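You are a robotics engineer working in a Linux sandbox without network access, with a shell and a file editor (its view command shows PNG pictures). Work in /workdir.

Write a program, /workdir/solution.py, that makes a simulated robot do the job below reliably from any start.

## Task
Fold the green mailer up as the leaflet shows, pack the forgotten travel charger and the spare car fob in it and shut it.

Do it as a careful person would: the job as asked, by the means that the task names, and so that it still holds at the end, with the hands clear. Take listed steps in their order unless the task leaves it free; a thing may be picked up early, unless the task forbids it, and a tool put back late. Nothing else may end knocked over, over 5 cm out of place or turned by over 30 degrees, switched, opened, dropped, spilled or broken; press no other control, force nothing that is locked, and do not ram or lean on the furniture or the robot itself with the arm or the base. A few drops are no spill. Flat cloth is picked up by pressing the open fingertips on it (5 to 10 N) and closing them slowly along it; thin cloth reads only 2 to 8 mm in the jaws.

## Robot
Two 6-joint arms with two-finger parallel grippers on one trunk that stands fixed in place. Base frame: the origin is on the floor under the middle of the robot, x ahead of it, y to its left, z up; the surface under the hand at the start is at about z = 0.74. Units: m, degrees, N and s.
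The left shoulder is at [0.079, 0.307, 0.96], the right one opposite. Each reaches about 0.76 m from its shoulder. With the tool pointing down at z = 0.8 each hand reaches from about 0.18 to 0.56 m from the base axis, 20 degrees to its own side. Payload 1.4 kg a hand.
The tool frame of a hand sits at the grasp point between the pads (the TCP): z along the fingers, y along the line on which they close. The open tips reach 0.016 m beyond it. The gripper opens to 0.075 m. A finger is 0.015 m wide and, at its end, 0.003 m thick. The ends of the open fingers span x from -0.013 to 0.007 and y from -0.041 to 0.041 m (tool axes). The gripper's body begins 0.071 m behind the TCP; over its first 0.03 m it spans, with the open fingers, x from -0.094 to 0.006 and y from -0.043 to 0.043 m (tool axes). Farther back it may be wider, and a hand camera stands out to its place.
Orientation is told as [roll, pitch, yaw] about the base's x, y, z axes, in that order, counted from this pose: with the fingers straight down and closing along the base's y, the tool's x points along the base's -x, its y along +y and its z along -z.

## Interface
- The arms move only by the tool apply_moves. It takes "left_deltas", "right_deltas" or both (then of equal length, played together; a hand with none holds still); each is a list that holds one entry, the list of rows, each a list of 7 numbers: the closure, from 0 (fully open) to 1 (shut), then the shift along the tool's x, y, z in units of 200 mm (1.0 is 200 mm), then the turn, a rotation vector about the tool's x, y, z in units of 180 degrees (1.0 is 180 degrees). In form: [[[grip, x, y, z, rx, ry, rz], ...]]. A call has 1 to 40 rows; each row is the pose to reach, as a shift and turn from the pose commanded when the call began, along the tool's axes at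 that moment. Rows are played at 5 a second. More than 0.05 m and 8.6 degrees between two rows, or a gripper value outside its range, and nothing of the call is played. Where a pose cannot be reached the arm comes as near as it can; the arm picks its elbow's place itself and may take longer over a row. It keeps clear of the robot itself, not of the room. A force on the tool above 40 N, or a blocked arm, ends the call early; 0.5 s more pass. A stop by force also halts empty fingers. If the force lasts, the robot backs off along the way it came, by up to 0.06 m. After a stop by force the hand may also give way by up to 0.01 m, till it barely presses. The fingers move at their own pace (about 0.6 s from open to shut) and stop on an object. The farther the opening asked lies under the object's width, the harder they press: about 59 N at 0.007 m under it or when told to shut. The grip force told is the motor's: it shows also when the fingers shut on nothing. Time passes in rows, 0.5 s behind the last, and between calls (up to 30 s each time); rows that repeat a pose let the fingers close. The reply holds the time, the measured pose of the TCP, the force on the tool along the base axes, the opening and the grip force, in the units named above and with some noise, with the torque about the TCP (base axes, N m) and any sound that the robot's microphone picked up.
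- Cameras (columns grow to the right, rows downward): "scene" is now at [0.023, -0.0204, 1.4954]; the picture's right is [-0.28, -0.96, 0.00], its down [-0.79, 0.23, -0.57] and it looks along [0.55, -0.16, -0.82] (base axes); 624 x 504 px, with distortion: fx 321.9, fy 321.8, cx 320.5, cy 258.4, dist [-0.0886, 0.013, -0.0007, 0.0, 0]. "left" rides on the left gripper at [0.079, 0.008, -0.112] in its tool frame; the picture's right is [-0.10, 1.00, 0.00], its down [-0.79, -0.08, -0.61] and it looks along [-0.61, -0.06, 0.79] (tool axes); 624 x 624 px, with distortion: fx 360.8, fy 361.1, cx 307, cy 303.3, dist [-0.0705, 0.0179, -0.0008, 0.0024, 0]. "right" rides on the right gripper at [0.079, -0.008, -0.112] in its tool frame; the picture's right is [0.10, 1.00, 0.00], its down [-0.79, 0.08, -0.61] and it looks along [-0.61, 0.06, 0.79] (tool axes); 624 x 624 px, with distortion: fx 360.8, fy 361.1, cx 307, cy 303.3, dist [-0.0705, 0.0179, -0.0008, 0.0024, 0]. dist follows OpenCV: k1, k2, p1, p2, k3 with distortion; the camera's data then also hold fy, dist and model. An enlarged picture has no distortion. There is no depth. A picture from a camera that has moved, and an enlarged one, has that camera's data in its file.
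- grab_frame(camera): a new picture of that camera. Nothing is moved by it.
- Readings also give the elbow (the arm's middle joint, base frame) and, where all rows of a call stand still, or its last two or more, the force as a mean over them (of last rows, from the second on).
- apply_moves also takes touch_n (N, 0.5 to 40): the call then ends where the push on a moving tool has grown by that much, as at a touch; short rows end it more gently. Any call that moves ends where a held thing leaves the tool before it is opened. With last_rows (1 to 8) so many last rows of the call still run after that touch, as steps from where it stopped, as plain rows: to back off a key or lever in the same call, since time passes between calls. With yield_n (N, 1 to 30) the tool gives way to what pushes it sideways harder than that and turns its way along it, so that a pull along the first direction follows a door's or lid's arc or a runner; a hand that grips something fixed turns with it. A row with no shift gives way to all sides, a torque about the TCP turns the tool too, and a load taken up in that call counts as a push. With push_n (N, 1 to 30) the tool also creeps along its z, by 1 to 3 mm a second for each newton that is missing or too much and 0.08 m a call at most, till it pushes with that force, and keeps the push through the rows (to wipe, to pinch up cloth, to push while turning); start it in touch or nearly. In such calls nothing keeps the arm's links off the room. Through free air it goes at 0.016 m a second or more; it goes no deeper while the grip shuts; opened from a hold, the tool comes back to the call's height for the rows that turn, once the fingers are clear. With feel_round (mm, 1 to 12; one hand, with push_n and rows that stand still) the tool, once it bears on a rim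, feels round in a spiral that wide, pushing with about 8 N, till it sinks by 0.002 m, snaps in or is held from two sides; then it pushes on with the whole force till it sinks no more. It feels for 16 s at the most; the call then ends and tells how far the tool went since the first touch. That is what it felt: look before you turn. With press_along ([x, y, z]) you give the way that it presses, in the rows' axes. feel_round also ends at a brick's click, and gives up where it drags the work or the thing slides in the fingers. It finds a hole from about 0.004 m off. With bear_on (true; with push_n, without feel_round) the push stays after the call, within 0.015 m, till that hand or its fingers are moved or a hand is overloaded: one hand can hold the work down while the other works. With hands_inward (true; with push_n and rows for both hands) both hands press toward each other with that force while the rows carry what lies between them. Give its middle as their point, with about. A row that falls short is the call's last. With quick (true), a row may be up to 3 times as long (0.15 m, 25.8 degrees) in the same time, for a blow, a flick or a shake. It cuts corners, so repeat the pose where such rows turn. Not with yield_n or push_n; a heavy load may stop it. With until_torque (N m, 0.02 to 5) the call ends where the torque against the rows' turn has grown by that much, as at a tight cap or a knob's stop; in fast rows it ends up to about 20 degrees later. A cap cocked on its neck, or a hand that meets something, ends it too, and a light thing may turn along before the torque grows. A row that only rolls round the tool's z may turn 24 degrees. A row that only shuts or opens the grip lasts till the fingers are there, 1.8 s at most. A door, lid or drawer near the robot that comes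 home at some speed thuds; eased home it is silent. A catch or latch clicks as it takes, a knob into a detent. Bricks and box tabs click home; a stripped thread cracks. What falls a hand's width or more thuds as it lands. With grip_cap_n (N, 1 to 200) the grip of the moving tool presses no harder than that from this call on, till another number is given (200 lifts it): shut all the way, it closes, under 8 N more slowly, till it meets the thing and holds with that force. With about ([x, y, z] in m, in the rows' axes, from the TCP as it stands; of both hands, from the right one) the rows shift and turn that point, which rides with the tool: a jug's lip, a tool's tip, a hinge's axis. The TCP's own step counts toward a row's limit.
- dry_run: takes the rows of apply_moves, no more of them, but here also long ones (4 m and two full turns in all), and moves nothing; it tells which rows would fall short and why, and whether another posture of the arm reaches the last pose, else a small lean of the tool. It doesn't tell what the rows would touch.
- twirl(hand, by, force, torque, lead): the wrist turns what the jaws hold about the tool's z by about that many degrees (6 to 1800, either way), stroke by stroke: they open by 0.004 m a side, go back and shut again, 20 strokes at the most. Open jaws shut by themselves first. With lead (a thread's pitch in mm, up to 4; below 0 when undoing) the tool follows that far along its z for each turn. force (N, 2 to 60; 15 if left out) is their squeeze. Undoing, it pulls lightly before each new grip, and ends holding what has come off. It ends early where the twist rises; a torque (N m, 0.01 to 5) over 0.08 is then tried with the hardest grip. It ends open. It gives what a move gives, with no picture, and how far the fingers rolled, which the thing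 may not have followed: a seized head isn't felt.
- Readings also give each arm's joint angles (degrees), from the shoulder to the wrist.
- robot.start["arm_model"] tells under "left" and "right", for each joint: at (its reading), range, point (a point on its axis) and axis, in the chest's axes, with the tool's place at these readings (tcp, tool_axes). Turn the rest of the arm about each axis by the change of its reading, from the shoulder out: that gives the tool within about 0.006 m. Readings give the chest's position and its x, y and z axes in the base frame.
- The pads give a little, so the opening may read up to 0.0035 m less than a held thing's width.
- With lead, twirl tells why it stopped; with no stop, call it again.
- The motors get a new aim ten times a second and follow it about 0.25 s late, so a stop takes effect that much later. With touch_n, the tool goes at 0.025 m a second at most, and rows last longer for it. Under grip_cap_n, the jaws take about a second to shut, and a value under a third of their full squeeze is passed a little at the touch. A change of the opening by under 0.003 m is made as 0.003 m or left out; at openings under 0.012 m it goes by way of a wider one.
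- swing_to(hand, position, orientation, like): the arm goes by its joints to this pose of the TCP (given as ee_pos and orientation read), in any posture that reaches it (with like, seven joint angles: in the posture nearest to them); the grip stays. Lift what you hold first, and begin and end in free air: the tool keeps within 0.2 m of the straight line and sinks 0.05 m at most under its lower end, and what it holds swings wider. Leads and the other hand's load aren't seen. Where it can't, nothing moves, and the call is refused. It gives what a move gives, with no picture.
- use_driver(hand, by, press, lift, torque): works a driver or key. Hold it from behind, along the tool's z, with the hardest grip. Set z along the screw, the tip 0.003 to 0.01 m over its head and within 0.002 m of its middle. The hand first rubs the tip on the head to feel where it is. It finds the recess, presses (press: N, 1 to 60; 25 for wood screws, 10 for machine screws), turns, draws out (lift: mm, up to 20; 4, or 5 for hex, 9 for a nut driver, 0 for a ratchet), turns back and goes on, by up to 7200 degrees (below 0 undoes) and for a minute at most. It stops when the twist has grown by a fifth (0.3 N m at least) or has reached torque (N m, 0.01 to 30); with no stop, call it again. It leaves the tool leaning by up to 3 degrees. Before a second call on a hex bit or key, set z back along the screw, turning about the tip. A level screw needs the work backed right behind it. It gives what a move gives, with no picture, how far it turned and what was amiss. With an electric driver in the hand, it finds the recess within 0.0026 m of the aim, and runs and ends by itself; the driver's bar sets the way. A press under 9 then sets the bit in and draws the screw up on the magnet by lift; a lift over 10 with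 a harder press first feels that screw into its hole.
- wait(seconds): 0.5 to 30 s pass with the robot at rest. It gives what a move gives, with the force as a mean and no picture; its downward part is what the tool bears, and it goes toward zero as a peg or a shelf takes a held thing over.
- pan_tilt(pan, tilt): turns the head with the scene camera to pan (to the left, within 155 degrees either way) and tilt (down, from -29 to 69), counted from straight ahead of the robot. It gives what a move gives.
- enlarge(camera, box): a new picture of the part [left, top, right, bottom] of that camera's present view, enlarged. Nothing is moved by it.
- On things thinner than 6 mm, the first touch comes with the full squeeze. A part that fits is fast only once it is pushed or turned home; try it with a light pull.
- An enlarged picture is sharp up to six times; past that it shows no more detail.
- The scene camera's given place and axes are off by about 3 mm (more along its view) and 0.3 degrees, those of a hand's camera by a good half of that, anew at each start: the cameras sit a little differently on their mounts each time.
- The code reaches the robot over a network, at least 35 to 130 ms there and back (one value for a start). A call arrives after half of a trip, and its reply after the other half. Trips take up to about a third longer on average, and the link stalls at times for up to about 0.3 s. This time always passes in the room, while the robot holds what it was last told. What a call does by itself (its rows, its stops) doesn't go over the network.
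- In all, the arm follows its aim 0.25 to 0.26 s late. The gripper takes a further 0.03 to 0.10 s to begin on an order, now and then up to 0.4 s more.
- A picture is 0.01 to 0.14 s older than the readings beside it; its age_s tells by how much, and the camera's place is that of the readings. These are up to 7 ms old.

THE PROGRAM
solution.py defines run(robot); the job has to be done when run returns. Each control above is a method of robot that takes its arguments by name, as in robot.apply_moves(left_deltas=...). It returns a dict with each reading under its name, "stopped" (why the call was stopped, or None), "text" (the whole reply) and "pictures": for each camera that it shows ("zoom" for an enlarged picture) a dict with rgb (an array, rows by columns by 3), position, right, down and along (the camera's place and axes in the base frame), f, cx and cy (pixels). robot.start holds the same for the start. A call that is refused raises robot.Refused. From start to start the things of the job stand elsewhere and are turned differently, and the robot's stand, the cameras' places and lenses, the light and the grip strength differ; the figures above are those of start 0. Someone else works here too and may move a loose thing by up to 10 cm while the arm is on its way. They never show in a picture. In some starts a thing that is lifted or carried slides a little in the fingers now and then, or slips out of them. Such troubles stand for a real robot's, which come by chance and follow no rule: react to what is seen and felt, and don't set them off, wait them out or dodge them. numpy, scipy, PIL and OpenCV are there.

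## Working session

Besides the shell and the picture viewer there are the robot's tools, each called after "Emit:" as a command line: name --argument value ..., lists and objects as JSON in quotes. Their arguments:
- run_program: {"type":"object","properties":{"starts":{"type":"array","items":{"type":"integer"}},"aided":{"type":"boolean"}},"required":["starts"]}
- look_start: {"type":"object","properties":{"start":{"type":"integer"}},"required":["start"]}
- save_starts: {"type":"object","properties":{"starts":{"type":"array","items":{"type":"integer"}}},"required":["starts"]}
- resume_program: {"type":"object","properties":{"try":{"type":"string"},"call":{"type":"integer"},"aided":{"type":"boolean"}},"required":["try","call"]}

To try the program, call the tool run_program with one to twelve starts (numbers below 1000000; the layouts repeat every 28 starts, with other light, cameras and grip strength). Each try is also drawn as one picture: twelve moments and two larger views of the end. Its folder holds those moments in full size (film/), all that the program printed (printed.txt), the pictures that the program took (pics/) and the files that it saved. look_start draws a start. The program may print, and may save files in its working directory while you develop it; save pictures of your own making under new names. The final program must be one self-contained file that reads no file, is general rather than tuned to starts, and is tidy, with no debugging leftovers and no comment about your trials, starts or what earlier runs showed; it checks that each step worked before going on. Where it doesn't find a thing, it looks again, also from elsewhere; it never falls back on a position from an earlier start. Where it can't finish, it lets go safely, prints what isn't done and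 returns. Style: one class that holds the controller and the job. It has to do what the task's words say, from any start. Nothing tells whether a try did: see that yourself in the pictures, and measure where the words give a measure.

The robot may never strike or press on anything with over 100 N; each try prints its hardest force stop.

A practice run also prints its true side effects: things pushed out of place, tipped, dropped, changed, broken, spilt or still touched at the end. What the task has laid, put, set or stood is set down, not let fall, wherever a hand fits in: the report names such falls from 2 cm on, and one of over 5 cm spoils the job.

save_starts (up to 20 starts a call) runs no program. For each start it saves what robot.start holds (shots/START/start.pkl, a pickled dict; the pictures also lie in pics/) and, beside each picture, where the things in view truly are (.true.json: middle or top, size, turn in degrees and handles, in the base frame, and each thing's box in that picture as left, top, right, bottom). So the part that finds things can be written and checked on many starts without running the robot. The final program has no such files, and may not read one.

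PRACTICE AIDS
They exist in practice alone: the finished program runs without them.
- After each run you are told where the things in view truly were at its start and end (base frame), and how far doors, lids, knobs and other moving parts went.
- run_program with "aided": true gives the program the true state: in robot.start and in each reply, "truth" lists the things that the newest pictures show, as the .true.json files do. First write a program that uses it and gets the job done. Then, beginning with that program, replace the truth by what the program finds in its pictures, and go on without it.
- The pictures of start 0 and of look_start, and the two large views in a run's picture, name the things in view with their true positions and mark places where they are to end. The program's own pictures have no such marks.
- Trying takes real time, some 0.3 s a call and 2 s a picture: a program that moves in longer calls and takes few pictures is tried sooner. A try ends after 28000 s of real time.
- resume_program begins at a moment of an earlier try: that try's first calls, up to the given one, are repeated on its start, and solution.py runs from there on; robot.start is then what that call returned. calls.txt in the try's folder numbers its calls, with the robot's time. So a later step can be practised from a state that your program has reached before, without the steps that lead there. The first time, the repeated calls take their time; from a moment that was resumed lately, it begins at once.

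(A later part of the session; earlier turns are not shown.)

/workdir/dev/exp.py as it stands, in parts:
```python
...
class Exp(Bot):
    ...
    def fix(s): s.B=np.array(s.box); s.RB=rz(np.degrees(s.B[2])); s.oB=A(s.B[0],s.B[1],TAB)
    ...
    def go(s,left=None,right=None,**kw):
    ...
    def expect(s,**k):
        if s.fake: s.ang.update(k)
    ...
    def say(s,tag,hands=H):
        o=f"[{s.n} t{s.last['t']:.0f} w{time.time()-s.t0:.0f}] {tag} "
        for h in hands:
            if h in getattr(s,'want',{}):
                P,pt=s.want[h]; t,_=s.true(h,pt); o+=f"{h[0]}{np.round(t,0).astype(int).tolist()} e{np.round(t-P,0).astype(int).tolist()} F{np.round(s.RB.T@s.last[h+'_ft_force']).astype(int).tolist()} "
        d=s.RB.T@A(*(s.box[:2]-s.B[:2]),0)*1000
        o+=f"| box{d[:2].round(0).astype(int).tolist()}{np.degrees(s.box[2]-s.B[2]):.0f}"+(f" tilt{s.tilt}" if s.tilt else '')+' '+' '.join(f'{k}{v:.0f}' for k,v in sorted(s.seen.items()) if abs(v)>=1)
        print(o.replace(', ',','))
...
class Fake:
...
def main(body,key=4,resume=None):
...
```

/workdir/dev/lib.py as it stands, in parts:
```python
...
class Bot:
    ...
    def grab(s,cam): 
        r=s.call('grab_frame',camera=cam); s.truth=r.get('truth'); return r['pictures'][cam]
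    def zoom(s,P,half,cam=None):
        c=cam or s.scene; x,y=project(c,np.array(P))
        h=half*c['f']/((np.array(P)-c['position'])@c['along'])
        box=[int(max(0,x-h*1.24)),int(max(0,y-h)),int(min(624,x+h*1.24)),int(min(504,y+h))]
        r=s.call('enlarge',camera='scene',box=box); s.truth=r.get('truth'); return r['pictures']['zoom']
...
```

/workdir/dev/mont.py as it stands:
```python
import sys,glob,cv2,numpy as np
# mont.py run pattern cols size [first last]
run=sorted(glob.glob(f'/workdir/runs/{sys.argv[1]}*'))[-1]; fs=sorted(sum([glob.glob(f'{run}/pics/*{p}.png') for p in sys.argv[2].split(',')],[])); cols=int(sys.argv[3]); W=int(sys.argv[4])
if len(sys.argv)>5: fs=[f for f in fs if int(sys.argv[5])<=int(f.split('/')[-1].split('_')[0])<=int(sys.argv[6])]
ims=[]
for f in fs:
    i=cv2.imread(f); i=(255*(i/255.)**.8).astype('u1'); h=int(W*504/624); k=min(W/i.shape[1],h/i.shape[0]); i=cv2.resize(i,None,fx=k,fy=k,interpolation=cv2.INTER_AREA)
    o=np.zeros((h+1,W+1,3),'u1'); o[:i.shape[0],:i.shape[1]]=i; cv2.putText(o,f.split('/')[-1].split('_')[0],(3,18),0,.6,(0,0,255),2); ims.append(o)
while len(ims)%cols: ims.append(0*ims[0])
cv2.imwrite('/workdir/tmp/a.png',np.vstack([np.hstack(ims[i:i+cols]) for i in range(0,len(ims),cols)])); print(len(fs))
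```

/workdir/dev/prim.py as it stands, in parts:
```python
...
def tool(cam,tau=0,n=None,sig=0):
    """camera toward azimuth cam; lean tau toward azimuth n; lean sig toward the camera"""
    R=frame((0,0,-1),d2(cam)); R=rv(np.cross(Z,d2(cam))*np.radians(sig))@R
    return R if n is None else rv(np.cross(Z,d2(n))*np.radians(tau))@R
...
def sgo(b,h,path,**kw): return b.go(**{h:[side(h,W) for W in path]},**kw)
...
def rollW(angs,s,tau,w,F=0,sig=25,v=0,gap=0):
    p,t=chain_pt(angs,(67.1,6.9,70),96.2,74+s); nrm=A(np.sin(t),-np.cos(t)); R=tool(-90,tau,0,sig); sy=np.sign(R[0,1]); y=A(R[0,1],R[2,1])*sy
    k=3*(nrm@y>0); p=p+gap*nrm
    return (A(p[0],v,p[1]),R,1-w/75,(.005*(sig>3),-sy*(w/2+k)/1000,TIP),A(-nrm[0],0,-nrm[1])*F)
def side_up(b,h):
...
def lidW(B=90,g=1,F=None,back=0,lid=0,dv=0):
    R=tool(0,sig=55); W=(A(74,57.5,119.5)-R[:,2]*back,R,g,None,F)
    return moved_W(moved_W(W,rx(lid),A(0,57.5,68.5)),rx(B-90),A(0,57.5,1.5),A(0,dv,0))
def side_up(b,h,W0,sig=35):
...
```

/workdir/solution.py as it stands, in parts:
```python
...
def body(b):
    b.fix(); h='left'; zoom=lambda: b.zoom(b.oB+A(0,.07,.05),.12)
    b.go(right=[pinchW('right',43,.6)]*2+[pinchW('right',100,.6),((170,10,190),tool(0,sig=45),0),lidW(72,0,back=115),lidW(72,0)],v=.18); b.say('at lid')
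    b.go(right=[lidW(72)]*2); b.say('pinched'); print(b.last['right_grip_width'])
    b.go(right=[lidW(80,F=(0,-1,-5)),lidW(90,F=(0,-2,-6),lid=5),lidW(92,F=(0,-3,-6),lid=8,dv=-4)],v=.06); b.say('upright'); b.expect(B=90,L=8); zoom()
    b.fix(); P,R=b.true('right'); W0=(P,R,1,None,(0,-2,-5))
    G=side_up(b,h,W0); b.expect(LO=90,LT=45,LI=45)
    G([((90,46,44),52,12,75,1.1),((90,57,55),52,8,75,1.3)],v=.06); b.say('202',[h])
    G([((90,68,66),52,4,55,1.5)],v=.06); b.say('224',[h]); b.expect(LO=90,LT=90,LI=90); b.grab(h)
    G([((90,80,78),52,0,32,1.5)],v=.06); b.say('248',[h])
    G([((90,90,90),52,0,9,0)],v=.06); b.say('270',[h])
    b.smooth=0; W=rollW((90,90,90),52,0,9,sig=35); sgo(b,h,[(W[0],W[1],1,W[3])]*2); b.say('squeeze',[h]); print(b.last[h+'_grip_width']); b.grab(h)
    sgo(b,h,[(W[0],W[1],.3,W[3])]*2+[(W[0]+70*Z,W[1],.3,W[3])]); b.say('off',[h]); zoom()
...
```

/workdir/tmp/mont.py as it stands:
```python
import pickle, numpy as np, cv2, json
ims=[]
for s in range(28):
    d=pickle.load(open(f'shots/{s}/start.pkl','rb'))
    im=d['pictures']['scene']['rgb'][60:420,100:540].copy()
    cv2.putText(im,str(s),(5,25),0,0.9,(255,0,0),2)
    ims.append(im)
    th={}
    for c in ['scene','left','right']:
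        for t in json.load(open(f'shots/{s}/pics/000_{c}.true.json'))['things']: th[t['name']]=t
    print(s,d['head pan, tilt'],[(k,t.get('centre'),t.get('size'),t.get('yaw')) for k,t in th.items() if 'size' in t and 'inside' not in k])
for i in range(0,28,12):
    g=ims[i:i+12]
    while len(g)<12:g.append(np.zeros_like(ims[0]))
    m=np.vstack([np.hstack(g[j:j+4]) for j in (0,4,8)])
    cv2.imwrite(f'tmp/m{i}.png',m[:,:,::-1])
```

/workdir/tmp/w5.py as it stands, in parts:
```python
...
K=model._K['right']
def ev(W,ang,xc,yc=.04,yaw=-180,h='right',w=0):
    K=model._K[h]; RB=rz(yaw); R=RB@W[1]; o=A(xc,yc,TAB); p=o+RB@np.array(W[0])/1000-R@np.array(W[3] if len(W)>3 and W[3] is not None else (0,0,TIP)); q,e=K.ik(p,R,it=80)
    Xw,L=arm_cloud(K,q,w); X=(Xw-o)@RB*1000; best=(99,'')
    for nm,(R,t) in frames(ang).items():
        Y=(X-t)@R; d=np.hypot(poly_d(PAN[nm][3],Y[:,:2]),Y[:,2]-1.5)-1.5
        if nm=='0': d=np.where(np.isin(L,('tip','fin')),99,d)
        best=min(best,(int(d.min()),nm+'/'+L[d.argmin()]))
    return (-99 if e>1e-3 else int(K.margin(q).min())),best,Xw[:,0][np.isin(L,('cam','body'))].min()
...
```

```bash
cd /workdir; cat > tmp/w6.py <<'EOF'
import sys; sys.path.insert(0,'/workdir/dev'); sys.path.insert(0,'/workdir/tmp')
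from w5 import *
print(np.degrees(K.lim).round())
ang=dict(B=72,L=1,T=12,F=90)
for xc in (.37,.39,.42):
  for B in (72,80,90):
    print(xc,B,[ev(lidW(B,0,back=bk),dict(ang,B=min(B,80) if bk else B),xc,-.01,-90,w=75)[:2] for bk in (115,80,40,0)])
EOF
python3 tmp/w6.py
```

```text
[[-148.  173.]
 [ -88.  118.]
 [   2.  168.]
 [ -88.   88.]
 [   2.  178.]
 [-118.  118.]]
0.37 72 [(-9, (52, 'RW/tip')), (2, (35, 'RW/tip')), (15, (34, 'RW/fin')), (28, (12, 'RW/body'))]
0.37 80 [(8, (52, 'RW/tip')), (19, (35, 'RW/tip')), (31, (34, 'RW/fin')), (32, (12, 'RW/body'))]
0.37 90 [(25, (42, 'RW/tip')), (33, (14, 'RW/tip')), (34, (9, 'RW/fin')), (35, (12, 'RW/body'))]
0.39 72 [(-24, (52, 'RW/tip')), (-3, (35, 'RW/tip')), (10, (34, 'RW/fin')), (22, (12, 'RW/body'))]
0.39 80 [(4, (52, 'RW/tip')), (15, (35, 'RW/tip')), (27, (34, 'RW/fin')), (32, (12, 'RW/body'))]
0.39 90 [(23, (42, 'RW/tip')), (33, (14, 'RW/tip')), (33, (9, 'RW/fin')), (35, (12, 'RW/body'))]
0.42 72 [(-99, (32, 'RW/tip')), (-99, (26, 'RW/tip')), (-4, (34, 'RW/fin')), (12, (12, 'RW/body'))]
0.42 80 [(-3, (52, 'RW/tip')), (8, (35, 'RW/tip')), (21, (34, 'RW/fin')), (32, (12, 'RW/body'))]
0.42 90 [(20, (42, 'RW/tip')), (30, (14, 'RW/tip')), (33, (9, 'RW/fin')), (34, (12, 'RW/body'))]
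```

```bash
cd /workdir; python3 - <<'EOF'
s=open('solution.py').read()
s=s.replace("lidW(72,0,back=115),lidW(72,0)]","lidW(62,0,back=85,lid=20),lidW(62,0,lid=20)]").replace("b.go(right=[lidW(72)]*2)","b.go(right=[lidW(76,lid=4)]*2)").replace("lid=5)","lid=3)").replace("lid=8,dv","lid=3,dv").replace("L=8","L=3").replace("side_up(b,h,W0)","side_up(b,h,W0,38)").replace("sig=35);","sig=38);")
open('solution.py','w').write(s)
EOF
AUDIT=1 python3 solution.py | grep -E "IK|reach|Error|near|File"
```

```text
  near[85/41] r:L/fin:8@40 r:T/fin:7@40
  near[86/3] r:RW/fin:5@0
  near[89/8] r:L/fin:0@0 r:L/tip:8@0 r:T/fin:3@0 r:RW/fin:-1@1 r:RW/tip:8@0 r:RW/body:6@6
  near[90/6] l:LI/tip:-1@5 l:LI/fin:4@5
  near[91/1] r:RW/body:3@0
  near[93/8] l:LI/fin:-1@7 l:LO/tip:8@7 l:LT/tip:8@7 l:LI/tip:8@7
  near[94/4] l:LI/tip:-1@2 l:LI/fin:-1@3
  near[95/2] l:LI/fin:-1@0 l:LBE/fin:8@1 l:LBE/tip:7@1
  near[97/2] l:LBE/fin:-0@1 l:LBE/tip:-0@1 l:LO/fin:2@1 l:LO/tip:2@1 l:LT/fin:2@1 l:LFE/fin:6@1
  near[98/1] l:LFE/fin:1@0 l:LFE/tip:1@0 l:LBE/fin:-1@0 l:LBE/tip:-1@0 l:LO/fin:-0@0 l:LO/tip:-0@0 l:LT/fin:-0@0 l:LI/fin:0@0 l:LI/tip:0@0
  near[99/2] l:LFE/fin:-1@0 l:LFE/tip:0@0 l:LBE/fin:-1@0 l:LBE/tip:0@0 l:LO/fin:-1@0 l:LO/tip:-1@0 l:LT/fin:-1@0 l:LI/fin:0@0 l:LI/tip:-1@0
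```

Emit:
resume_program --try "034_start26" --call 83 --aided true

```text
start 26: the program ran to its end; ended at 182 s after 19 calls; force stops 0; side effects: lp box lid is still touched; lp box right dust is still touched; lp box flap is still touched; picture: runs/036_start26/film.png
truly, at the start (base frame, m): green mailer middle [0.391, 0.058, 0.741], turned -167.0 degrees; forgotten travel charger middle [0.384, 0.519, 0.75], turned 21.0 degrees; green mailer inside top [0.392, 0.054, 0.743], turned -167.0 degrees; spare car fob middle [0.504, -0.335, 0.748], turned 76.0 degrees; green mailer tuck flap middle [0.449, -0.202, 0.741], turned to -0.0 degrees (shut 90.0, open 0.0); green mailer right lid wing middle [0.323, -0.143, 0.741], turned to 0.0 degrees (shut 90.0, open 0.0); green mailer lid middle [0.43, -0.119, 0.741], turned to -0.0 degrees (shut 90.0, open 0.0)
truly, at the end (base frame, m): green mailer middle [0.384, -0.022, 0.742], turned -91.0 degrees; forgotten travel charger middle [0.384, 0.519, 0.75], turned 21.0 degrees; green mailer inside top [0.388, -0.022, 0.743], turned -91.0 degrees; spare car fob middle [0.504, -0.335, 0.748], turned 76.0 degrees; green mailer right lid wing middle [0.432, -0.133, 0.864], turned to 0.8 degrees (shut 90.0, open 0.0); green mailer left inner wall middle [0.386, 0.055, 0.819], turned to 33.7 degrees (shut 90.0, open 0.0); green mailer left wall top middle [0.387, 0.089, 0.809], turned to 57.9 degrees (shut 90.0, open 0.0); green mailer left outer wall middle [0.387, 0.083, 0.774], turned to 75.3 degrees (shut 90.0, open 0.0); green mailer left front ear middle [0.351, 0.07, 0.776], turned to 93.6 degrees (shut 90.0, open 0.0); green mailer left lid wing middle [0.439, 0.087, 0.864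], turned to -1.5 degrees (shut 90.0, open 0.0); green mailer left back ear middle [0.418, 0.071, 0.773], turned to 88.9 degrees (shut 90.0, open 0.0); green mailer lid middle [0.435, -0.023, 0.864], turned to 3.8 degrees (shut 90.0, open 0.0); green mailer right back ear middle [0.439, -0.142, 0.774], turned to -0.9 degrees (shut 90.0, open 0.0); green mailer back wall middle [0.441, -0.023, 0.775], turned to 91.3 degrees (shut 90.0, open 0.0); green mailer tuck flap middle [0.425, -0.023, 0.949], turned to 4.7 degrees (shut 90.0, open 0.0); green mailer front wall middle [0.324, -0.02, 0.775], turned to 84.1 degrees (shut 90.0, open 0.0)
truly, parts that move: green mailer tuck flap turns from 90 (shut) to 0 (open) degrees: -0 at the start, -0 to 12.3 on the way, 4.7 at the end; green mailer right lid wing turns from 90 (shut) to 0 (open) degrees: 0 at the start, -0.8 to 5.9 on the way, 0.8 at the end; green mailer lid turns from 90 (shut) to 0 (open) degrees: -0 at the start, -0 to 4.5 on the way, 3.8 at the end; green mailer front wall turns from 90 (shut) to 0 (open) degrees: 90.3 at the start, 83.8 to 91.3 on the way, 84.1 at the end; green mailer left inner wall turns from 90 (shut) to 0 (open) degrees: -0 at the start, -0 to 44.9 on the way, 33.7 at the end; green mailer left wall top turns from 90 (shut) to 0 (open) degrees: 0 at the start, 0 to 73 on the way, 57.9 at the end; green mailer right front ear turns from 90 (shut) to 0 (open) degrees: -0.7 at the start, -0.7 to -0.7 on the way, -0.7 at the end; green mailer left outer wall turns from 90 (shut) to 0 (open) degrees: 0.9 at the start, -0.4 to 88.8 on the way, 75.3 at the end
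[85 t157 w6] at lid r[73,97,114] e[-1,0,2] F[1,0,1] | box[0,0]0 B64 L2 LBE84 LFE94 T12
[86 t159 w10] pinched r[75,83,114] e[1,0,-3] F[0,0,0] | box[0,-1]0 B75 L4 LBE84 LFE93 T6
0.0022
[87 t161 w16] upright r[74,44,117] e[0,-3,-3] F[0,4,6] | box[0,-7]0 B92 L2 LBE84 LFE93 T5
[89 t162 w22] tilt l[-256,1,41] e[-1,1,1] F[0,1,1] r[83,54,121] e[0,3,3] F[0,-1,2] | box[0,-1]0 tilt4 B92 F84 L3 RO2 RT1 T5
[90 t164 w28] under l[-221,0,4] e[-3,0,-2] F[-3,1,-2] | box[1,-1]0 tilt4 B92 L3 LBE84 LFE93 RO2 RT1 T5
[91 t166 w31] down l[-221,0,4] e[-3,0,-2] F[-1,0,-1] r[76,50,117] e[2,-1,0] F[1,3,6] | box[2,-3]0 B92 L2 LBE84 LFE93 LI3 LO5 LT3 RT1 T5
[92 t168 w38] up55 l[-141,0,110] e[-1,0,-3] F[-1,2,-1] | box[3,-4]0 B91 L3 LBE88 LFE93 LI7 LO61 LT7 T5
[93 t169 w44] up88 l[-108,18,77] e[-62,18,-16] F[-10,1,3] r[104,65,116] e[30,14,-1] F[15,1,11] | box[33,14]0 B92 L4 LBE88 LFE93 LI38 LO31 LT41 LW-2 RW6 T5
[94 t171 w49] 202 l[-40,6,64] e[2,6,10] F[-1,-3,6] | box[14,2]1 B91 F88 L4 LBE89 LFE119 LI34 LO85 LT73 LW-1 RW3 T5
[95 t172 w53] 224 l[-35,17,58] e[17,17,22] F[0,-1,7] | box[14,2]1 B91 F90 L4 LBE89 LFE125 LI38 LO88 LT70 LW-1 RW3 T5
[97 t173 w58] 248 l[-46,20,56] e[23,20,34] F[-1,-5,12] | box[13,3]0 B91 F90 L4 LBE90 LFE126 LI42 LO89 LT67 LW-1 RW2 T5
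[98 t173 w60] 270 l[-58,24,55] e[29,24,38] F[-3,-5,13] | box[12,5]-1 B91 F90 L4 LBE90 LFE126 LI42 LO89 LT68 LW-1 T5
[99 t179 w75] squeeze l[-59,25,54] e[28,25,37] F[0,-4,11] | box[12,5]-1 B91 F91 L4 LBE90 LFE123 LI45 LO89 LT67 LW-1 T5
0.0506
[101 t182 w86] off l[-87,-1,85] e[0,-1,-2] F[0,0,0] | box[11,2]0 B91 F84 L4 LBE89 LFE94 LI34 LO75 LT58 LW-2 T5
```

```bash
cd /workdir; python3 dev/mont.py 036 zoom,left 4 400; ls runs/036_start26/film; cat runs/036_start26/calls.txt | tail -20
```

```text
5
00_153s.png
01_153s.png
02_153s.png
03_153s.png
04_162s.png
05_162s.png
06_172s.png
07_172s.png
08_182s.png
09_182s.png
10_182s.png
11_182s.png
83 153.3 s enlarge
84 153.5 s grab_frame
85 157.3 s apply_moves
86 158.8 s apply_moves
87 161.2 s apply_moves
88 161.2 s enlarge
89 162.4 s apply_moves
90 164.2 s apply_moves
91 165.5 s apply_moves
92 167.7 s apply_moves
93 169.3 s apply_moves
94 170.7 s apply_moves
95 171.8 s apply_moves
96 171.8 s grab_frame
97 172.7 s apply_moves
98 173.4 s apply_moves
99 179.2 s apply_moves
100 179.3 s grab_frame
101 181.9 s apply_moves
102 182.0 s enlarge
```

View /workdir/tmp/a.png

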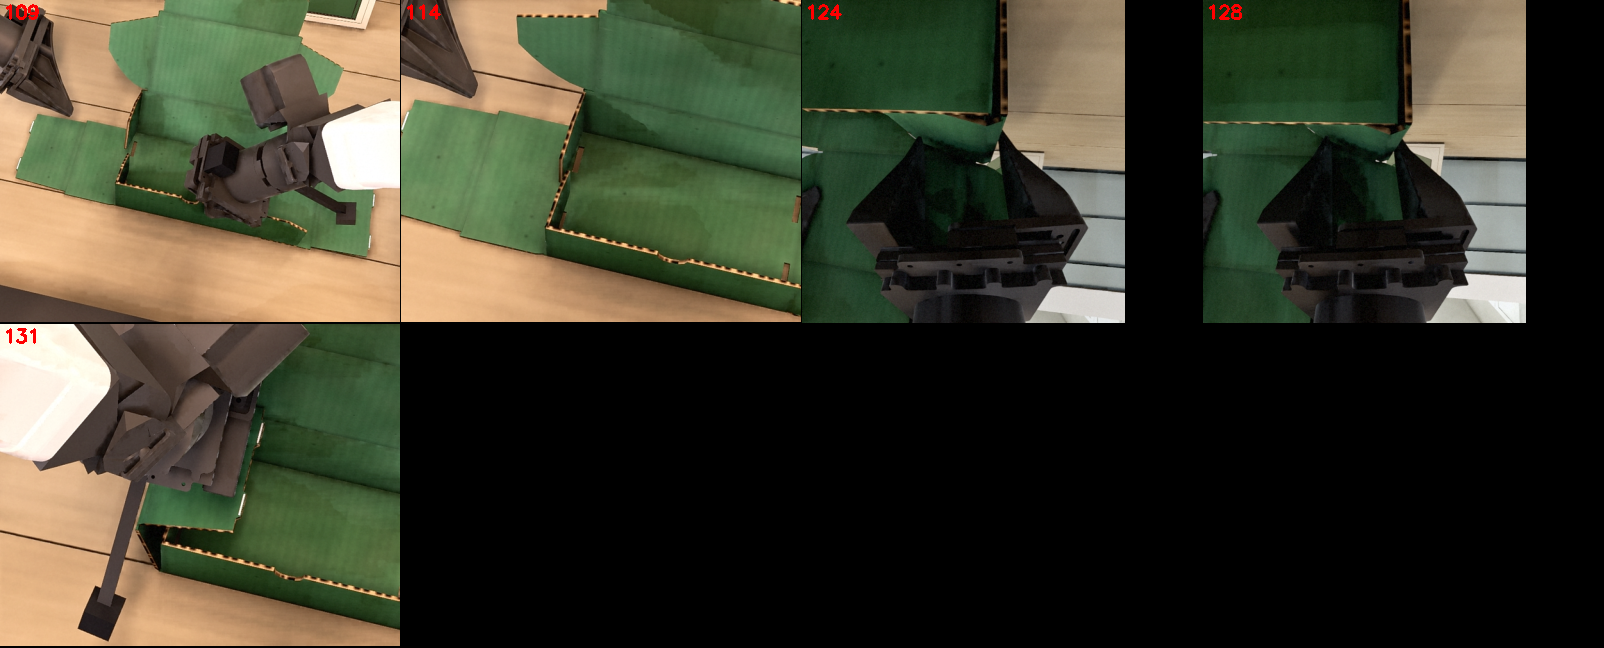

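View /workdir/runs/036_start26/film.png

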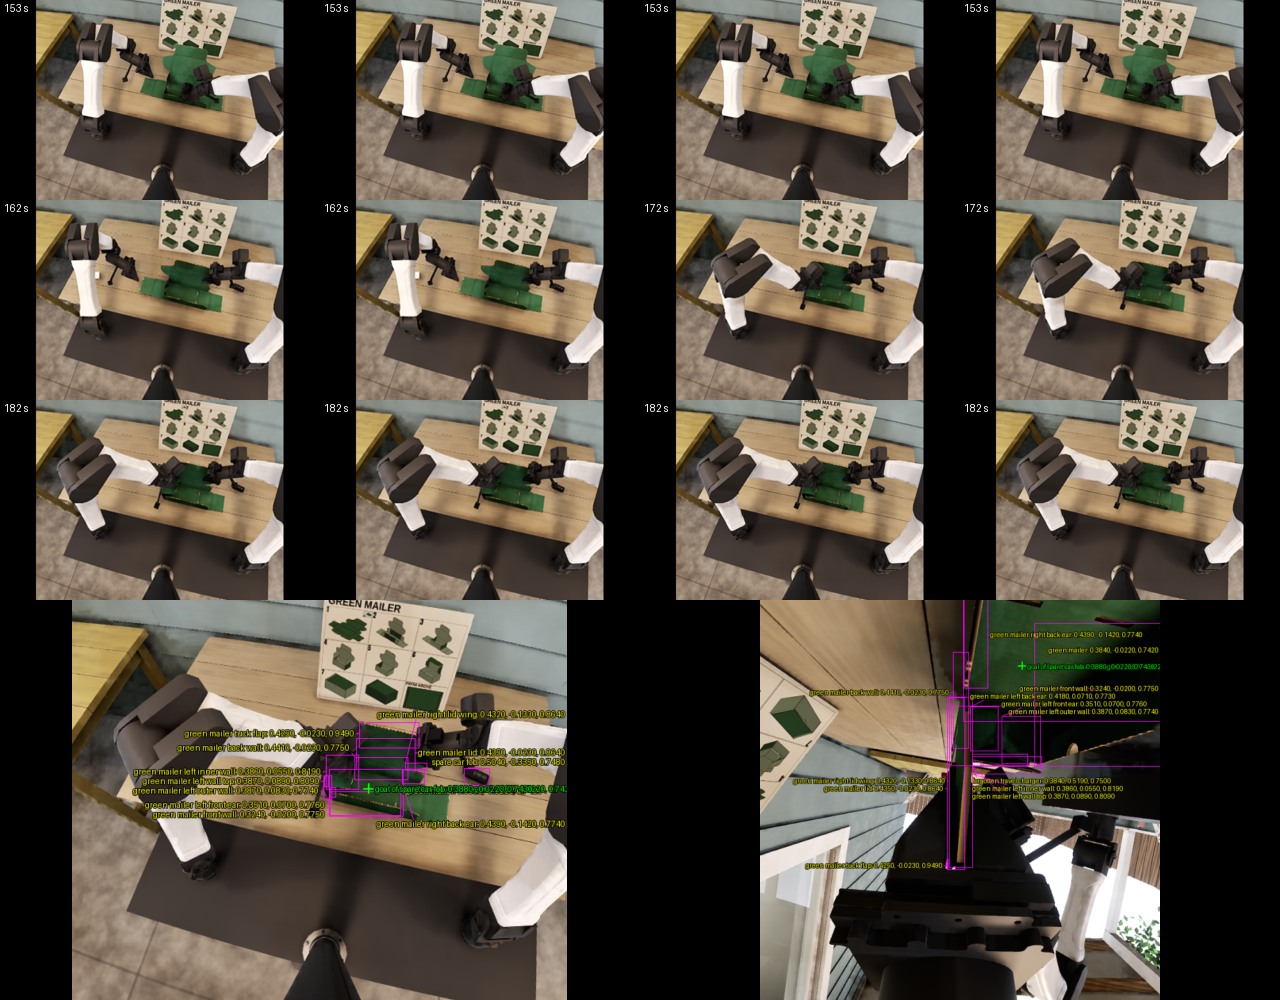

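```bash
cd /workdir; cat > solution.py <<'EOF'
import sys; sys.path.insert(0,'/workdir/dev')
from prim import *
def body(b):
    b.fix(); h='left'; zoom=lambda: b.zoom(b.oB+A(0,.07,.05),.12)
    b.go(right=[lidW(84,F=(0,0,-5),lid=-4)],v=.06); b.say('held'); b.expect(B=84,L=-4); b.fix()
    G=side_up(b,h,lidW(84,F=(0,0,-5),lid=-4),35); b.expect(LO=90,LT=45,LI=45)
    b.go(right=[lidW(92,F=(0,-2,-7),lid=-6)],v=.06); b.say('upright'); b.expect(B=90)
    G([((90,46,44),52,12,75,1.1),((90,57,55),52,8,75,1.3)],v=.06); b.say('202',[h])
    G([((90,68,66),52,4,55,1.5)],v=.06); b.say('224',[h]); b.expect(LO=90,LT=90,LI=90); b.grab(h)
    G([((90,80,78),52,0,32,1.5)],v=.06); b.say('248',[h])
    G([((90,90,90),52,0,9,0)],v=.06); b.say('270',[h])
    b.smooth=0; W=rollW((90,90,90),52,0,9,sig=35); sgo(b,h,[(W[0],W[1],1,W[3])]); b.say('squeeze',[h]); print(b.last[h+'_grip_width']); b.grab(h)
    sgo(b,h,[(W[0],W[1],.3,W[3])]*2+[(W[0]+70*Z,W[1],.3,W[3])]); b.say('off',[h]); zoom()
run=main(body,26,('036',86))
if __name__=='__main__':
    os.chdir('/tmp'); run(Fake(26))
EOF
AUDIT=1 python3 solution.py | grep -E "IK|reach|Error|File"
```

```text
(no output)
```

Emit:
resume_program --try "036_start26" --call 86 --aided true

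```text
start 26: the program ran to its end; ended at 177 s after 17 calls; force stops 0; side effects: lp box lid is still touched; lp box right dust is still touched; lp box left inner is still touched; lp box flap is still touched; picture: runs/037_start26/film.png
truly, at the start (base frame, m): green mailer middle [0.391, 0.058, 0.741], turned -167.0 degrees; forgotten travel charger middle [0.384, 0.519, 0.75], turned 21.0 degrees; green mailer inside top [0.392, 0.054, 0.743], turned -167.0 degrees; spare car fob middle [0.504, -0.335, 0.748], turned 76.0 degrees; green mailer tuck flap middle [0.449, -0.202, 0.741], turned to -0.0 degrees (shut 90.0, open 0.0); green mailer right lid wing middle [0.323, -0.143, 0.741], turned to 0.0 degrees (shut 90.0, open 0.0); green mailer lid middle [0.43, -0.119, 0.741], turned to -0.0 degrees (shut 90.0, open 0.0)
truly, at the end (base frame, m): green mailer middle [0.379, -0.014, 0.741], turned -92.0 degrees; forgotten travel charger middle [0.384, 0.519, 0.75], turned 21.0 degrees; green mailer inside top [0.383, -0.014, 0.743], turned -92.0 degrees; spare car fob middle [0.504, -0.335, 0.748], turned 76.0 degrees; green mailer right lid wing middle [0.445, -0.126, 0.864], turned to -0.4 degrees (shut 90.0, open 0.0); green mailer left inner wall middle [0.381, 0.076, 0.814], turned to 44.9 degrees (shut 90.0, open 0.0); green mailer left wall top middle [0.382, 0.11, 0.804], turned to 59.5 degrees (shut 90.0, open 0.0); green mailer left outer wall middle [0.382, 0.097, 0.772], turned to 63.5 degrees (shut 90.0, open 0.0); green mailer left front ear middle [0.346, 0.081, 0.776], turned to 87.8 degrees (shut 90.0, open 0.0); green mailer left back ear middle [0.417, 0.08, 0.776], turned to 84.8 degrees (shut 90.0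, open 0.0); green mailer left lid wing middle [0.45, 0.094, 0.864], turned to 0.2 degrees (shut 90.0, open 0.0); green mailer lid middle [0.448, -0.016, 0.864], turned to 1.4 degrees (shut 90.0, open 0.0); green mailer right back ear middle [0.437, -0.134, 0.773], turned to -0.9 degrees (shut 90.0, open 0.0); green mailer back wall middle [0.44, -0.016, 0.775], turned to 84.1 degrees (shut 90.0, open 0.0); green mailer tuck flap middle [0.452, -0.016, 0.949], turned to 4.8 degrees (shut 90.0, open 0.0); green mailer front wall middle [0.318, -0.013, 0.775], turned to 83.8 degrees (shut 90.0, open 0.0)
truly, parts that move: green mailer tuck flap turns from 90 (shut) to 0 (open) degrees: -0 at the start, -0 to 12.3 on the way, 4.8 at the end; green mailer right lid wing turns from 90 (shut) to 0 (open) degrees: 0 at the start, -0.9 to 0.2 on the way, -0.4 at the end; green mailer lid turns from 90 (shut) to 0 (open) degrees: -0 at the start, -0 to 3.5 on the way, 1.4 at the end; green mailer front wall turns from 90 (shut) to 0 (open) degrees: 90.3 at the start, 83.6 to 90.3 on the way, 83.8 at the end; green mailer left inner wall turns from 90 (shut) to 0 (open) degrees: -0 at the start, -0 to 77.4 on the way, 44.9 at the end; green mailer left wall top turns from 90 (shut) to 0 (open) degrees: 0 at the start, 0 to 89 on the way, 59.5 at the end; green mailer right front ear turns from 90 (shut) to 0 (open) degrees: -0.7 at the start, -0.7 to -0.7 on the way, -0.7 at the end; green mailer left outer wall turns from 90 (shut) to 0 (open) degrees: 0.9 at the start, 0.3 to 91.5 on the way, 63.5 at the end
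[88 t160 w6] held r[75,79,114] e[1,6,-5] F[0,2,5] | box[0,0]0 B78 L2 LBE84 LFE93 T5
[89 t161 w10] tilt l[-255,1,41] e[0,1,1] F[0,1,1] r[84,74,117] e[1,1,-3] F[0,2,0] | box[1,-8]0 tilt3 B77 L2 LBE84 RO2 T5
[90 t163 w16] under l[-223,0,4] e[-5,0,-2] F[-4,2,1] | box[2,-7]0 tilt3 B77 L2 LBE84 LFE93 LO1 RO2 T5
[91 t164 w19] down l[-223,0,3] e[-5,0,-3] F[-2,1,1] r[79,74,114] e[5,0,-5] F[2,2,4] | box[4,-9]0 B76 L3 LBE84 LFE93 LI2 LO4 LT3 T5
[92 t166 w27] up55 l[-141,1,111] e[-1,1,-2] F[-1,1,-1] | box[4,-9]0 B76 L3 LBE84 LFE93 LI7 LO60 LT8 T5
[93 t168 w34] up88 l[-49,1,94] e[-3,1,1] F[-1,-2,2] r[79,74,113] e[5,0,-5] F[0,0,1] | box[5,-9]0 B76 F84 L3 LBE97 LFE103 LI14 LO92 LT48 T5
[94 t169 w39] upright l[-49,1,94] e[-3,1,1] F[-1,-1,1] r[79,60,115] e[5,1,-5] F[3,3,7] | box[5,-9]0 B83 F84 L3 LBE100 LFE101 LI13 LO91 LT49 T5
[95 t171 w44] 202 l[-45,2,57] e[-4,2,3] F[-1,-2,4] | box[4,-9]0 B83 F84 L3 LBE98 LFE100 LI28 LO91 LT82 T5
[96 t172 w48] 224 l[-53,2,38] e[-2,2,2] F[-2,-1,2] | box[4,-9]0 B84 F84 L2 LBE89 LFE90 LI47 LO88 LT88 T5
[98 t173 w53] 248 l[-68,3,25] e[1,3,3] F[-1,-2,3] | box[4,-9]0 B84 F84 L2 LBE90 LFE90 LI61 LO89 LT89 T5
[99 t174 w56] 270 l[-76,5,24] e[12,5,7] F[1,1,3] | box[4,-9]0 B84 F84 L2 LBE89 LFE89 LI64 LO89 LT89 T5
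[100 t175 w61] squeeze l[-81,5,22] e[7,5,6] F[-1,-1,3] | box[4,-9]0 B84 F84 L2 LBE89 LFE89 LI77 LO89 LT88 T5
0.0218
[102 t177 w70] off l[-88,-1,83] e[0,-1,-3] F[0,-1,0] | box[3,-9]-1 B84 F84 L1 LBE85 LFE88 LI45 LO64 LT60 T5
```

```bash
cd /workdir; python3 - <<'EOF'
import pickle
L=pickle.load(open('runs/037_start26/log.pkl','rb'))
for l in L:
    if l['name']=='apply_moves' and l['n']>=95:
        r=l['r']; print(l['n'],r['t'],r['left_grip_width'],r['left_grip_force'],r['left_ft_force'],[round(x[0],2) for x in l['kw'].get('left_deltas',[[]])[0]], l['kw'].get('grip_cap_n'))
print([l for l in L if l['n']==100][0]['r']['text'][:1500])
EOF
python3 dev/mont.py 037 zoom,left 4 400
```

```text
95 170.6 0.0749 0.0 [-2.2, 1.1, 3.6] [0.0, 0.0, 0.0, 0.0] None
96 171.7 0.0602 0.7 [-1.3, 1.6, 2.0] [0.13, 0.27] None
98 172.6 0.0486 0.1 [-1.9, 0.6, 2.8] [0.57] None
99 173.5 0.0339 0.6 [0.8, -1.1, 3.0] [0.88] None
100 175.1 0.0218 9.5 [-0.6, 1.1, 2.7] [1.0] None
102 176.9 0.0525 0.0 [-0.6, 0.0, -0.5] [0.3, 0.3, 0.3, 0.3, 0.3] None
t: 175.1
left_ee_pos: [0.388, 0.0712, 0.7785]
left_orientation: [0.9, -36.6, -4.9]
left_ft_force: [-0.6, 1.1, 2.7]
left_mean force: [-0.71, 0.21, 2.37]
left_torque: [-0.22, 0.1, 0.0]
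left_grip_width: 0.0218
left_grip_force: 9.5
left_joint angles: [40.5, 28.2, 0.0, 124.7, -3.6, 111.1, 30.1]
left_elbow: [0.1701, 0.2059, 1.1932]
right_ee_pos: [0.4428, -0.1017, 0.866]
right_orientation: [6.7, -56.6, 83.0]
right_ft_force: [1.7, -1.9, 6.4]
right_mean force: [1.78, -1.57, 7.09]
right_torque: [0.18, -0.13, 0.01]
right_grip_width: 0.0022
right_grip_force: 55.8
right_joint angles: [12.1, 30.9, 0.0, 101.8, 31.0, 34.8, -65.9]
right_elbow: [0.2121, -0.2669, 1.187]
left joints allow a turn about the tool's z of: [150.0, -90.0]
chest position: [0.0001, -0.0001, 0.96]
chest axes: [[1.0, 0.0, 0.0001], [0.0, 1.0, 0.0], [-0.0001, 0.0, 1.0]]
head pan, tilt: [13.2, 67.4]
3
```

View /workdir/tmp/a.png

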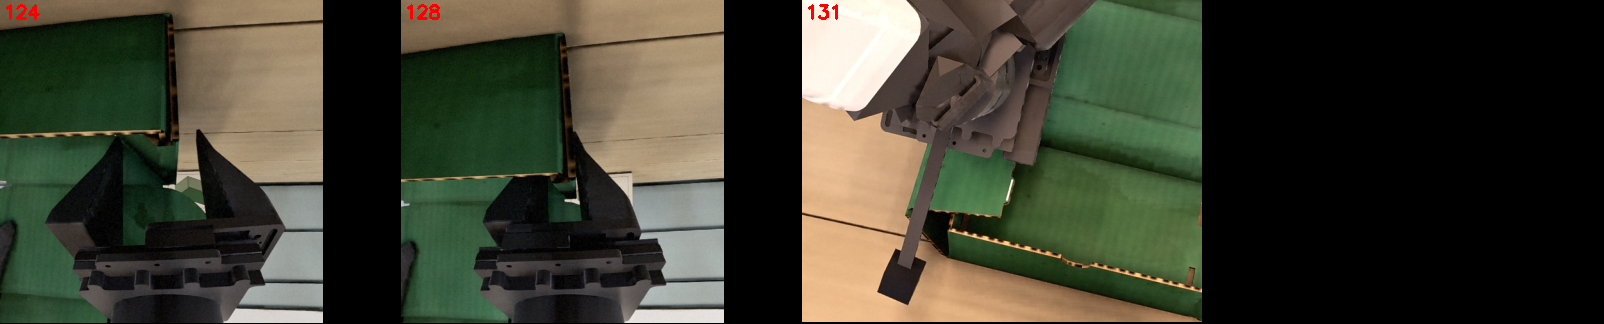

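```bash
cd /workdir; cat > solution.py <<'EOF'
import sys; sys.path.insert(0,'/workdir/dev')
from prim import *
def body(b):
    h='left'; zoom=lambda: b.zoom(b.oB+A(0,.07,.05),.12)
    W=rollW((90,90,90),52,0,9,sig=35)
    for cap in (18,30,200):
        sgo(b,h,[(W[0],W[1],1,W[3])],grip_cap_n=cap); b.say('squeeze',[h]); print(b.last[h+'_grip_width'],b.last[h+'_grip_force'])
    b.grab(h)
    b.go(right=[lidW(84,0,lid=-2,dv=0)]*2+[lidW(84,0,back=85),((230,20,170),tool(0,sig=45),0)],v=.15); b.say('released'); zoom()
    sgo(b,h,[(W[0],W[1],.5,W[3])]*2+[(W[0]+70*Z,W[1],.5,W[3]),((200,0,150),W[1],.5)]); b.say('off',[h]); zoom()
run=main(body,26,('037',99))
if __name__=='__main__':
    os.chdir('/tmp'); run(Fake(26))
EOF
AUDIT=1 python3 solution.py | grep -E "IK|reach|Error|File"
```

```text
(no output)
```

Emit:
resume_program --try "037_start26" --call 99 --aided true

```text
start 26: the program ran to its end; ended at 182 s after 9 calls; force stops 0; side effects: none; picture: runs/038_start26/film.png
truly, at the start (base frame, m): green mailer middle [0.391, 0.058, 0.741], turned -167.0 degrees; forgotten travel charger middle [0.384, 0.519, 0.75], turned 21.0 degrees; green mailer inside top [0.392, 0.054, 0.743], turned -167.0 degrees; spare car fob middle [0.504, -0.335, 0.748], turned 76.0 degrees; green mailer tuck flap middle [0.449, -0.202, 0.741], turned to -0.0 degrees (shut 90.0, open 0.0); green mailer right lid wing middle [0.323, -0.143, 0.741], turned to 0.0 degrees (shut 90.0, open 0.0); green mailer lid middle [0.43, -0.119, 0.741], turned to -0.0 degrees (shut 90.0, open 0.0)
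truly, at the end (base frame, m): green mailer middle [0.38, -0.014, 0.741], turned -91.0 degrees; forgotten travel charger middle [0.384, 0.519, 0.75], turned 21.0 degrees; green mailer inside top [0.384, -0.014, 0.743], turned -91.0 degrees; spare car fob middle [0.504, -0.335, 0.748], turned 76.0 degrees; green mailer left lid wing middle [0.455, 0.094, 0.864], turned to 0.2 degrees (shut 90.0, open 0.0); green mailer right lid wing middle [0.451, -0.125, 0.864], turned to -0.6 degrees (shut 90.0, open 0.0); green mailer left wall top middle [0.382, 0.079, 0.81], turned to 69.4 degrees (shut 90.0, open 0.0); green mailer left outer wall middle [0.382, 0.082, 0.775], turned to 89.9 degrees (shut 90.0, open 0.0); green mailer left inner wall middle [0.382, 0.075, 0.778], turned to 109.5 degrees (shut 90.0, open 0.0); green mailer left front ear middle [0.346, 0.08, 0.776], turned to 89.5 degrees (shut 90.0, open 0.0); green mailer left back ear middle [0.418, 0.078, 0.777], turned to 89.5 degrees (shut 90.0, open 0.0); green mailer right inner wall middle [0.376, -0.217, 0.743], turned to 0.3 degrees (shut 90.0, open 0.0); green mailer right back ear middle [0.44, -0.134, 0.773], turned to -0.9 degrees (shut 90.0, open 0.0); green mailer right wall top middle [0.377, -0.181, 0.742], turned to 0.5 degrees (shut 90.0, open 0.0); green mailer right front ear middle [0.316, -0.131, 0.773], turned to -0.7 degrees (shut 90.0, open 0.0); green mailer right outer wall middle [0.377, -0.144, 0.742], turned to 0.5 degrees (shut 90.0, open 0.0)
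truly, parts that move: green mailer tuck flap turns from 90 (shut) to 0 (open) degrees: -0 at the start, -0 to 12.3 on the way, 4.8 at the end; green mailer right lid wing turns from 90 (shut) to 0 (open) degrees: 0 at the start, -0.9 to 0.2 on the way, -0.6 at the end; green mailer lid turns from 90 (shut) to 0 (open) degrees: -0 at the start, -0 to 3.5 on the way, 0.6 at the end; green mailer front wall turns from 90 (shut) to 0 (open) degrees: 90.3 at the start, 83.6 to 90.3 on the way, 83.8 at the end; green mailer left inner wall turns from 90 (shut) to 0 (open) degrees: -0 at the start, -0 to 110.1 on the way, 109.5 at the end; green mailer left wall top turns from 90 (shut) to 0 (open) degrees: 0 at the start, 0 to 89.2 on the way, 69.4 at the end; green mailer right front ear turns from 90 (shut) to 0 (open) degrees: -0.7 at the start, -0.7 to -0.7 on the way, -0.7 at the end; green mailer left outer wall turns from 90 (shut) to 0 (open) degrees: 0.9 at the start, 0.3 to 91.5 on the way, 89.9 at the end
[101 t175 w7] squeeze l[-80,5,22] e[8,5,6] F[-1,0,3] | box[4,-9]0 B84 F84 L2 LBE89 LFE90 LI80 LO89 LT86 T5
0.0211 14.5
[102 t176 w10] squeeze l[-81,5,23] e[6,5,6] F[-4,-3,5] | box[4,-9]0 B84 F84 L2 LBE90 LFE90 LI88 LO90 LT79 T5
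0.0192 25.0
[103 t177 w13] squeeze l[-85,4,22] e[2,4,6] F[0,-1,2] | box[4,-9]0 B84 F84 L1 LBE90 LFE90 LI110 LO90 LT70 T5
0.0083 56.0
[105 t179 w24] released l[-86,5,22] e[2,5,6] F[-1,1,2] r[228,20,169] e[-2,0,-1] F[2,3,0] | box[3,-8]0 B83 F84 LBE90 LFE90 LI110 LO90 LT70
[107 t182 w30] off l[-199,2,150] e[1,2,0] F[1,1,0] | box[3,-8]0 LBE90 LFE90 LI110 LO90 LT69
```

```bash
cd /workdir; python3 - <<'EOF'
import pickle
L=pickle.load(open('runs/038_start26/log.pkl','rb'))
for l in L:
    r=l['r']
    if l['name']=='apply_moves': print(l['n'],[k for k in r if not k.startswith(('left','right'))]); print([x for x in r['text'].split('\n') if not x.startswith(('left','right','chest'))])
for t in L[-1]['r']['truth']:
    if 'left' in t['name'] or t['name']=='green mailer': print(t)
EOF
python3 dev/mont.py 038 zoom 2 760
```

```text
101 ['stopped', 'text', 't', 'chest position', 'chest axes', 'head pan, tilt', 'truth', 'pictures']
['t: 175.0', 'head pan, tilt: [13.2, 67.4]']
102 ['stopped', 'text', 't', 'chest position', 'chest axes', 'head pan, tilt', 'truth', 'pictures']
['t: 175.8', 'head pan, tilt: [13.2, 67.4]']
103 ['stopped', 'text', 't', 'chest position', 'chest axes', 'head pan, tilt', 'truth', 'pictures']
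['t: 176.6', 'head pan, tilt: [13.2, 67.4]']
105 ['stopped', 'text', 't', 'chest position', 'chest axes', 'head pan, tilt', 'truth', 'pictures']
['t: 179.3', 'head pan, tilt: [13.2, 67.4]']
107 ['stopped', 'text', 't', 'chest position', 'chest axes', 'head pan, tilt', 'truth', 'pictures']
['t: 182.2', 'head pan, tilt: [13.2, 67.4]']
{'name': 'green mailer', 'centre': [0.38, -0.014, 0.741], 'size': [0.192, 0.115, 0.003], 'yaw': -91.0, 'tilt': 0, 'foot_top_z': [0.74, 0.743]}
{'name': 'green mailer left lid wing', 'centre': [0.455, 0.094, 0.864], 'handles': [[0.456, 0.12, 0.875]], 'moves': 'turns', 'axis': [0.12, 0.0, 0.99], 'pivot': [0.454, 0.07, 0.862], 'now': 0.2, 'shut_open': [90.0, 0.0]}
{'name': 'green mailer left wall top', 'centre': [0.382, 0.079, 0.81], 'moves': 'turns', 'axis': [1.0, -0.02, 0.0], 'pivot': [0.382, 0.083, 0.809], 'now': 69.4, 'shut_open': [90.0, 0.0]}
{'name': 'green mailer left outer wall', 'centre': [0.382, 0.082, 0.775], 'moves': 'turns', 'axis': [1.0, -0.02, 0.0], 'pivot': [0.382, 0.082, 0.741], 'now': 89.9, 'shut_open': [90.0, 0.0]}
{'name': 'green mailer left inner wall', 'centre': [0.382, 0.075, 0.778], 'handles': [[0.382, 0.075, 0.753]], 'moves': 'turns', 'axis': [1.0, -0.02, 0.0], 'pivot': [0.382, 0.076, 0.811], 'now': 109.5, 'shut_open': [90.0, 0.0]}
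{'name': 'green mailer left front ear', 'centre': [0.346, 0.08, 0.776], 'handles': [[0.366, 0.08, 0.774]], 'moves': 'turns', 'axis': [0.11, 0.0, -0.99], 'pivot': [0.32, 0.08, 0.776], 'now': 89.5, 'shut_open': [90.0, 0.0]}
{'name': 'green mailer left back ear', 'centre': [0.418, 0.078, 0.777], 'handles': [[0.398, 0.079, 0.775]], 'moves': 'turns', 'axis': [0.13, 0.0, 0.99], 'pivot': [0.444, 0.078, 0.775], 'now': 89.5, 'shut_open': [90.0, 0.0]}
2
```

View /workdir/tmp/a.png

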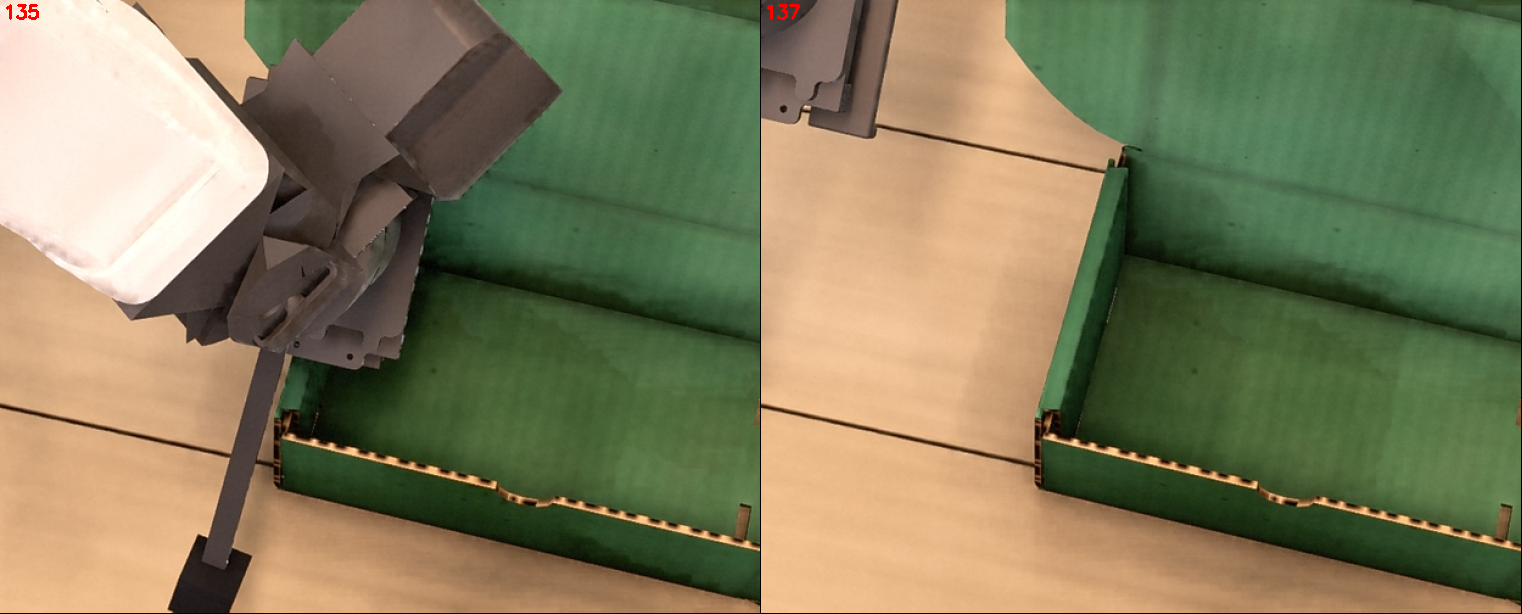

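```bash
cd /workdir
cat > solution.py <<'EOF'
import sys; sys.path.insert(0,'/workdir/dev')
from prim import *
def body(b):
    b.fix(); h='left'; zoom=lambda: b.zoom(b.oB+A(0,.07,.05),.12)
    W=lambda z,N=0:((90,0,z),tool(-90,0,0,35),1,None,(0,0,-N))
    W=lambda z,N=0:((91,0,z),tool(0,sig=0),1,None,(0,0,-N))
    W=lambda z,N=0:((78,0,z-6),tool(-90,65,0),1,None,(0,0,-N))
    sgo(b,h,[W(100),W(80)]); b.say('over',[h])
    for N in (3,7,12,20):
        sgo(b,h,[W(72,N)],v=.06); b.say('press%d'%N,[h]); b.zoom(b.oB+A(0,.07,.05),.12) if N==20 else 0
    sgo(b,h,[W(100),((200,0,150),tool(-90,30,0),1)]); b.say('off',[h]); zoom()
run=main(body,26,('038',107))
if __name__=='__main__':
    os.chdir('/tmp'); run(Fake(26))
EOF
AUDIT=1 python3 solution.py | grep -E "IK|reach|Error|File|near"
```

```text
  near[109/17] l:LW/fin:-0@15 l:LW/body:-1@16 l:LO/fin:6@16 l:LT/fin:2@16 l:LT/tip:2@16 l:LI/fin:2@16 l:LI/tip:2@16
  near[110/1] l:LBE/fin:5@0 l:LBE/tip:8@0 l:LW/fin:0@0 l:LW/body:-0@0 l:LO/fin:0@0 l:LO/tip:8@0 l:LT/fin:-1@0 l:LT/tip:3@0 l:LI/fin:-1@0 l:LI/tip:1@0
  near[111/1] l:LBE/fin:5@0 l:LBE/tip:8@0 l:LW/fin:0@0 l:LW/body:-0@0 l:LO/fin:0@0 l:LO/tip:8@0 l:LT/fin:-1@0 l:LT/tip:3@0 l:LI/fin:-1@0 l:LI/tip:1@0
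  near[112/1] l:LBE/fin:5@0 l:LBE/tip:8@0 l:LW/fin:0@0 l:LW/body:-0@0 l:LO/fin:0@0 l:LO/tip:8@0 l:LT/fin:-1@0 l:LT/tip:3@0 l:LI/fin:-1@0 l:LI/tip:1@0
  near[113/1] l:LBE/fin:5@0 l:LBE/tip:8@0 l:LW/fin:0@0 l:LW/body:-0@0 l:LO/fin:0@0 l:LO/tip:8@0 l:LT/fin:-1@0 l:LT/tip:3@0 l:LI/fin:-1@0 l:LI/tip:1@0
  near[115/14] l:LW/fin:-0@1 l:LW/body:-1@0 l:LO/fin:7@0 l:LT/fin:4@0 l:LT/tip:3@0 l:LI/fin:4@0 l:LI/tip:3@0
```

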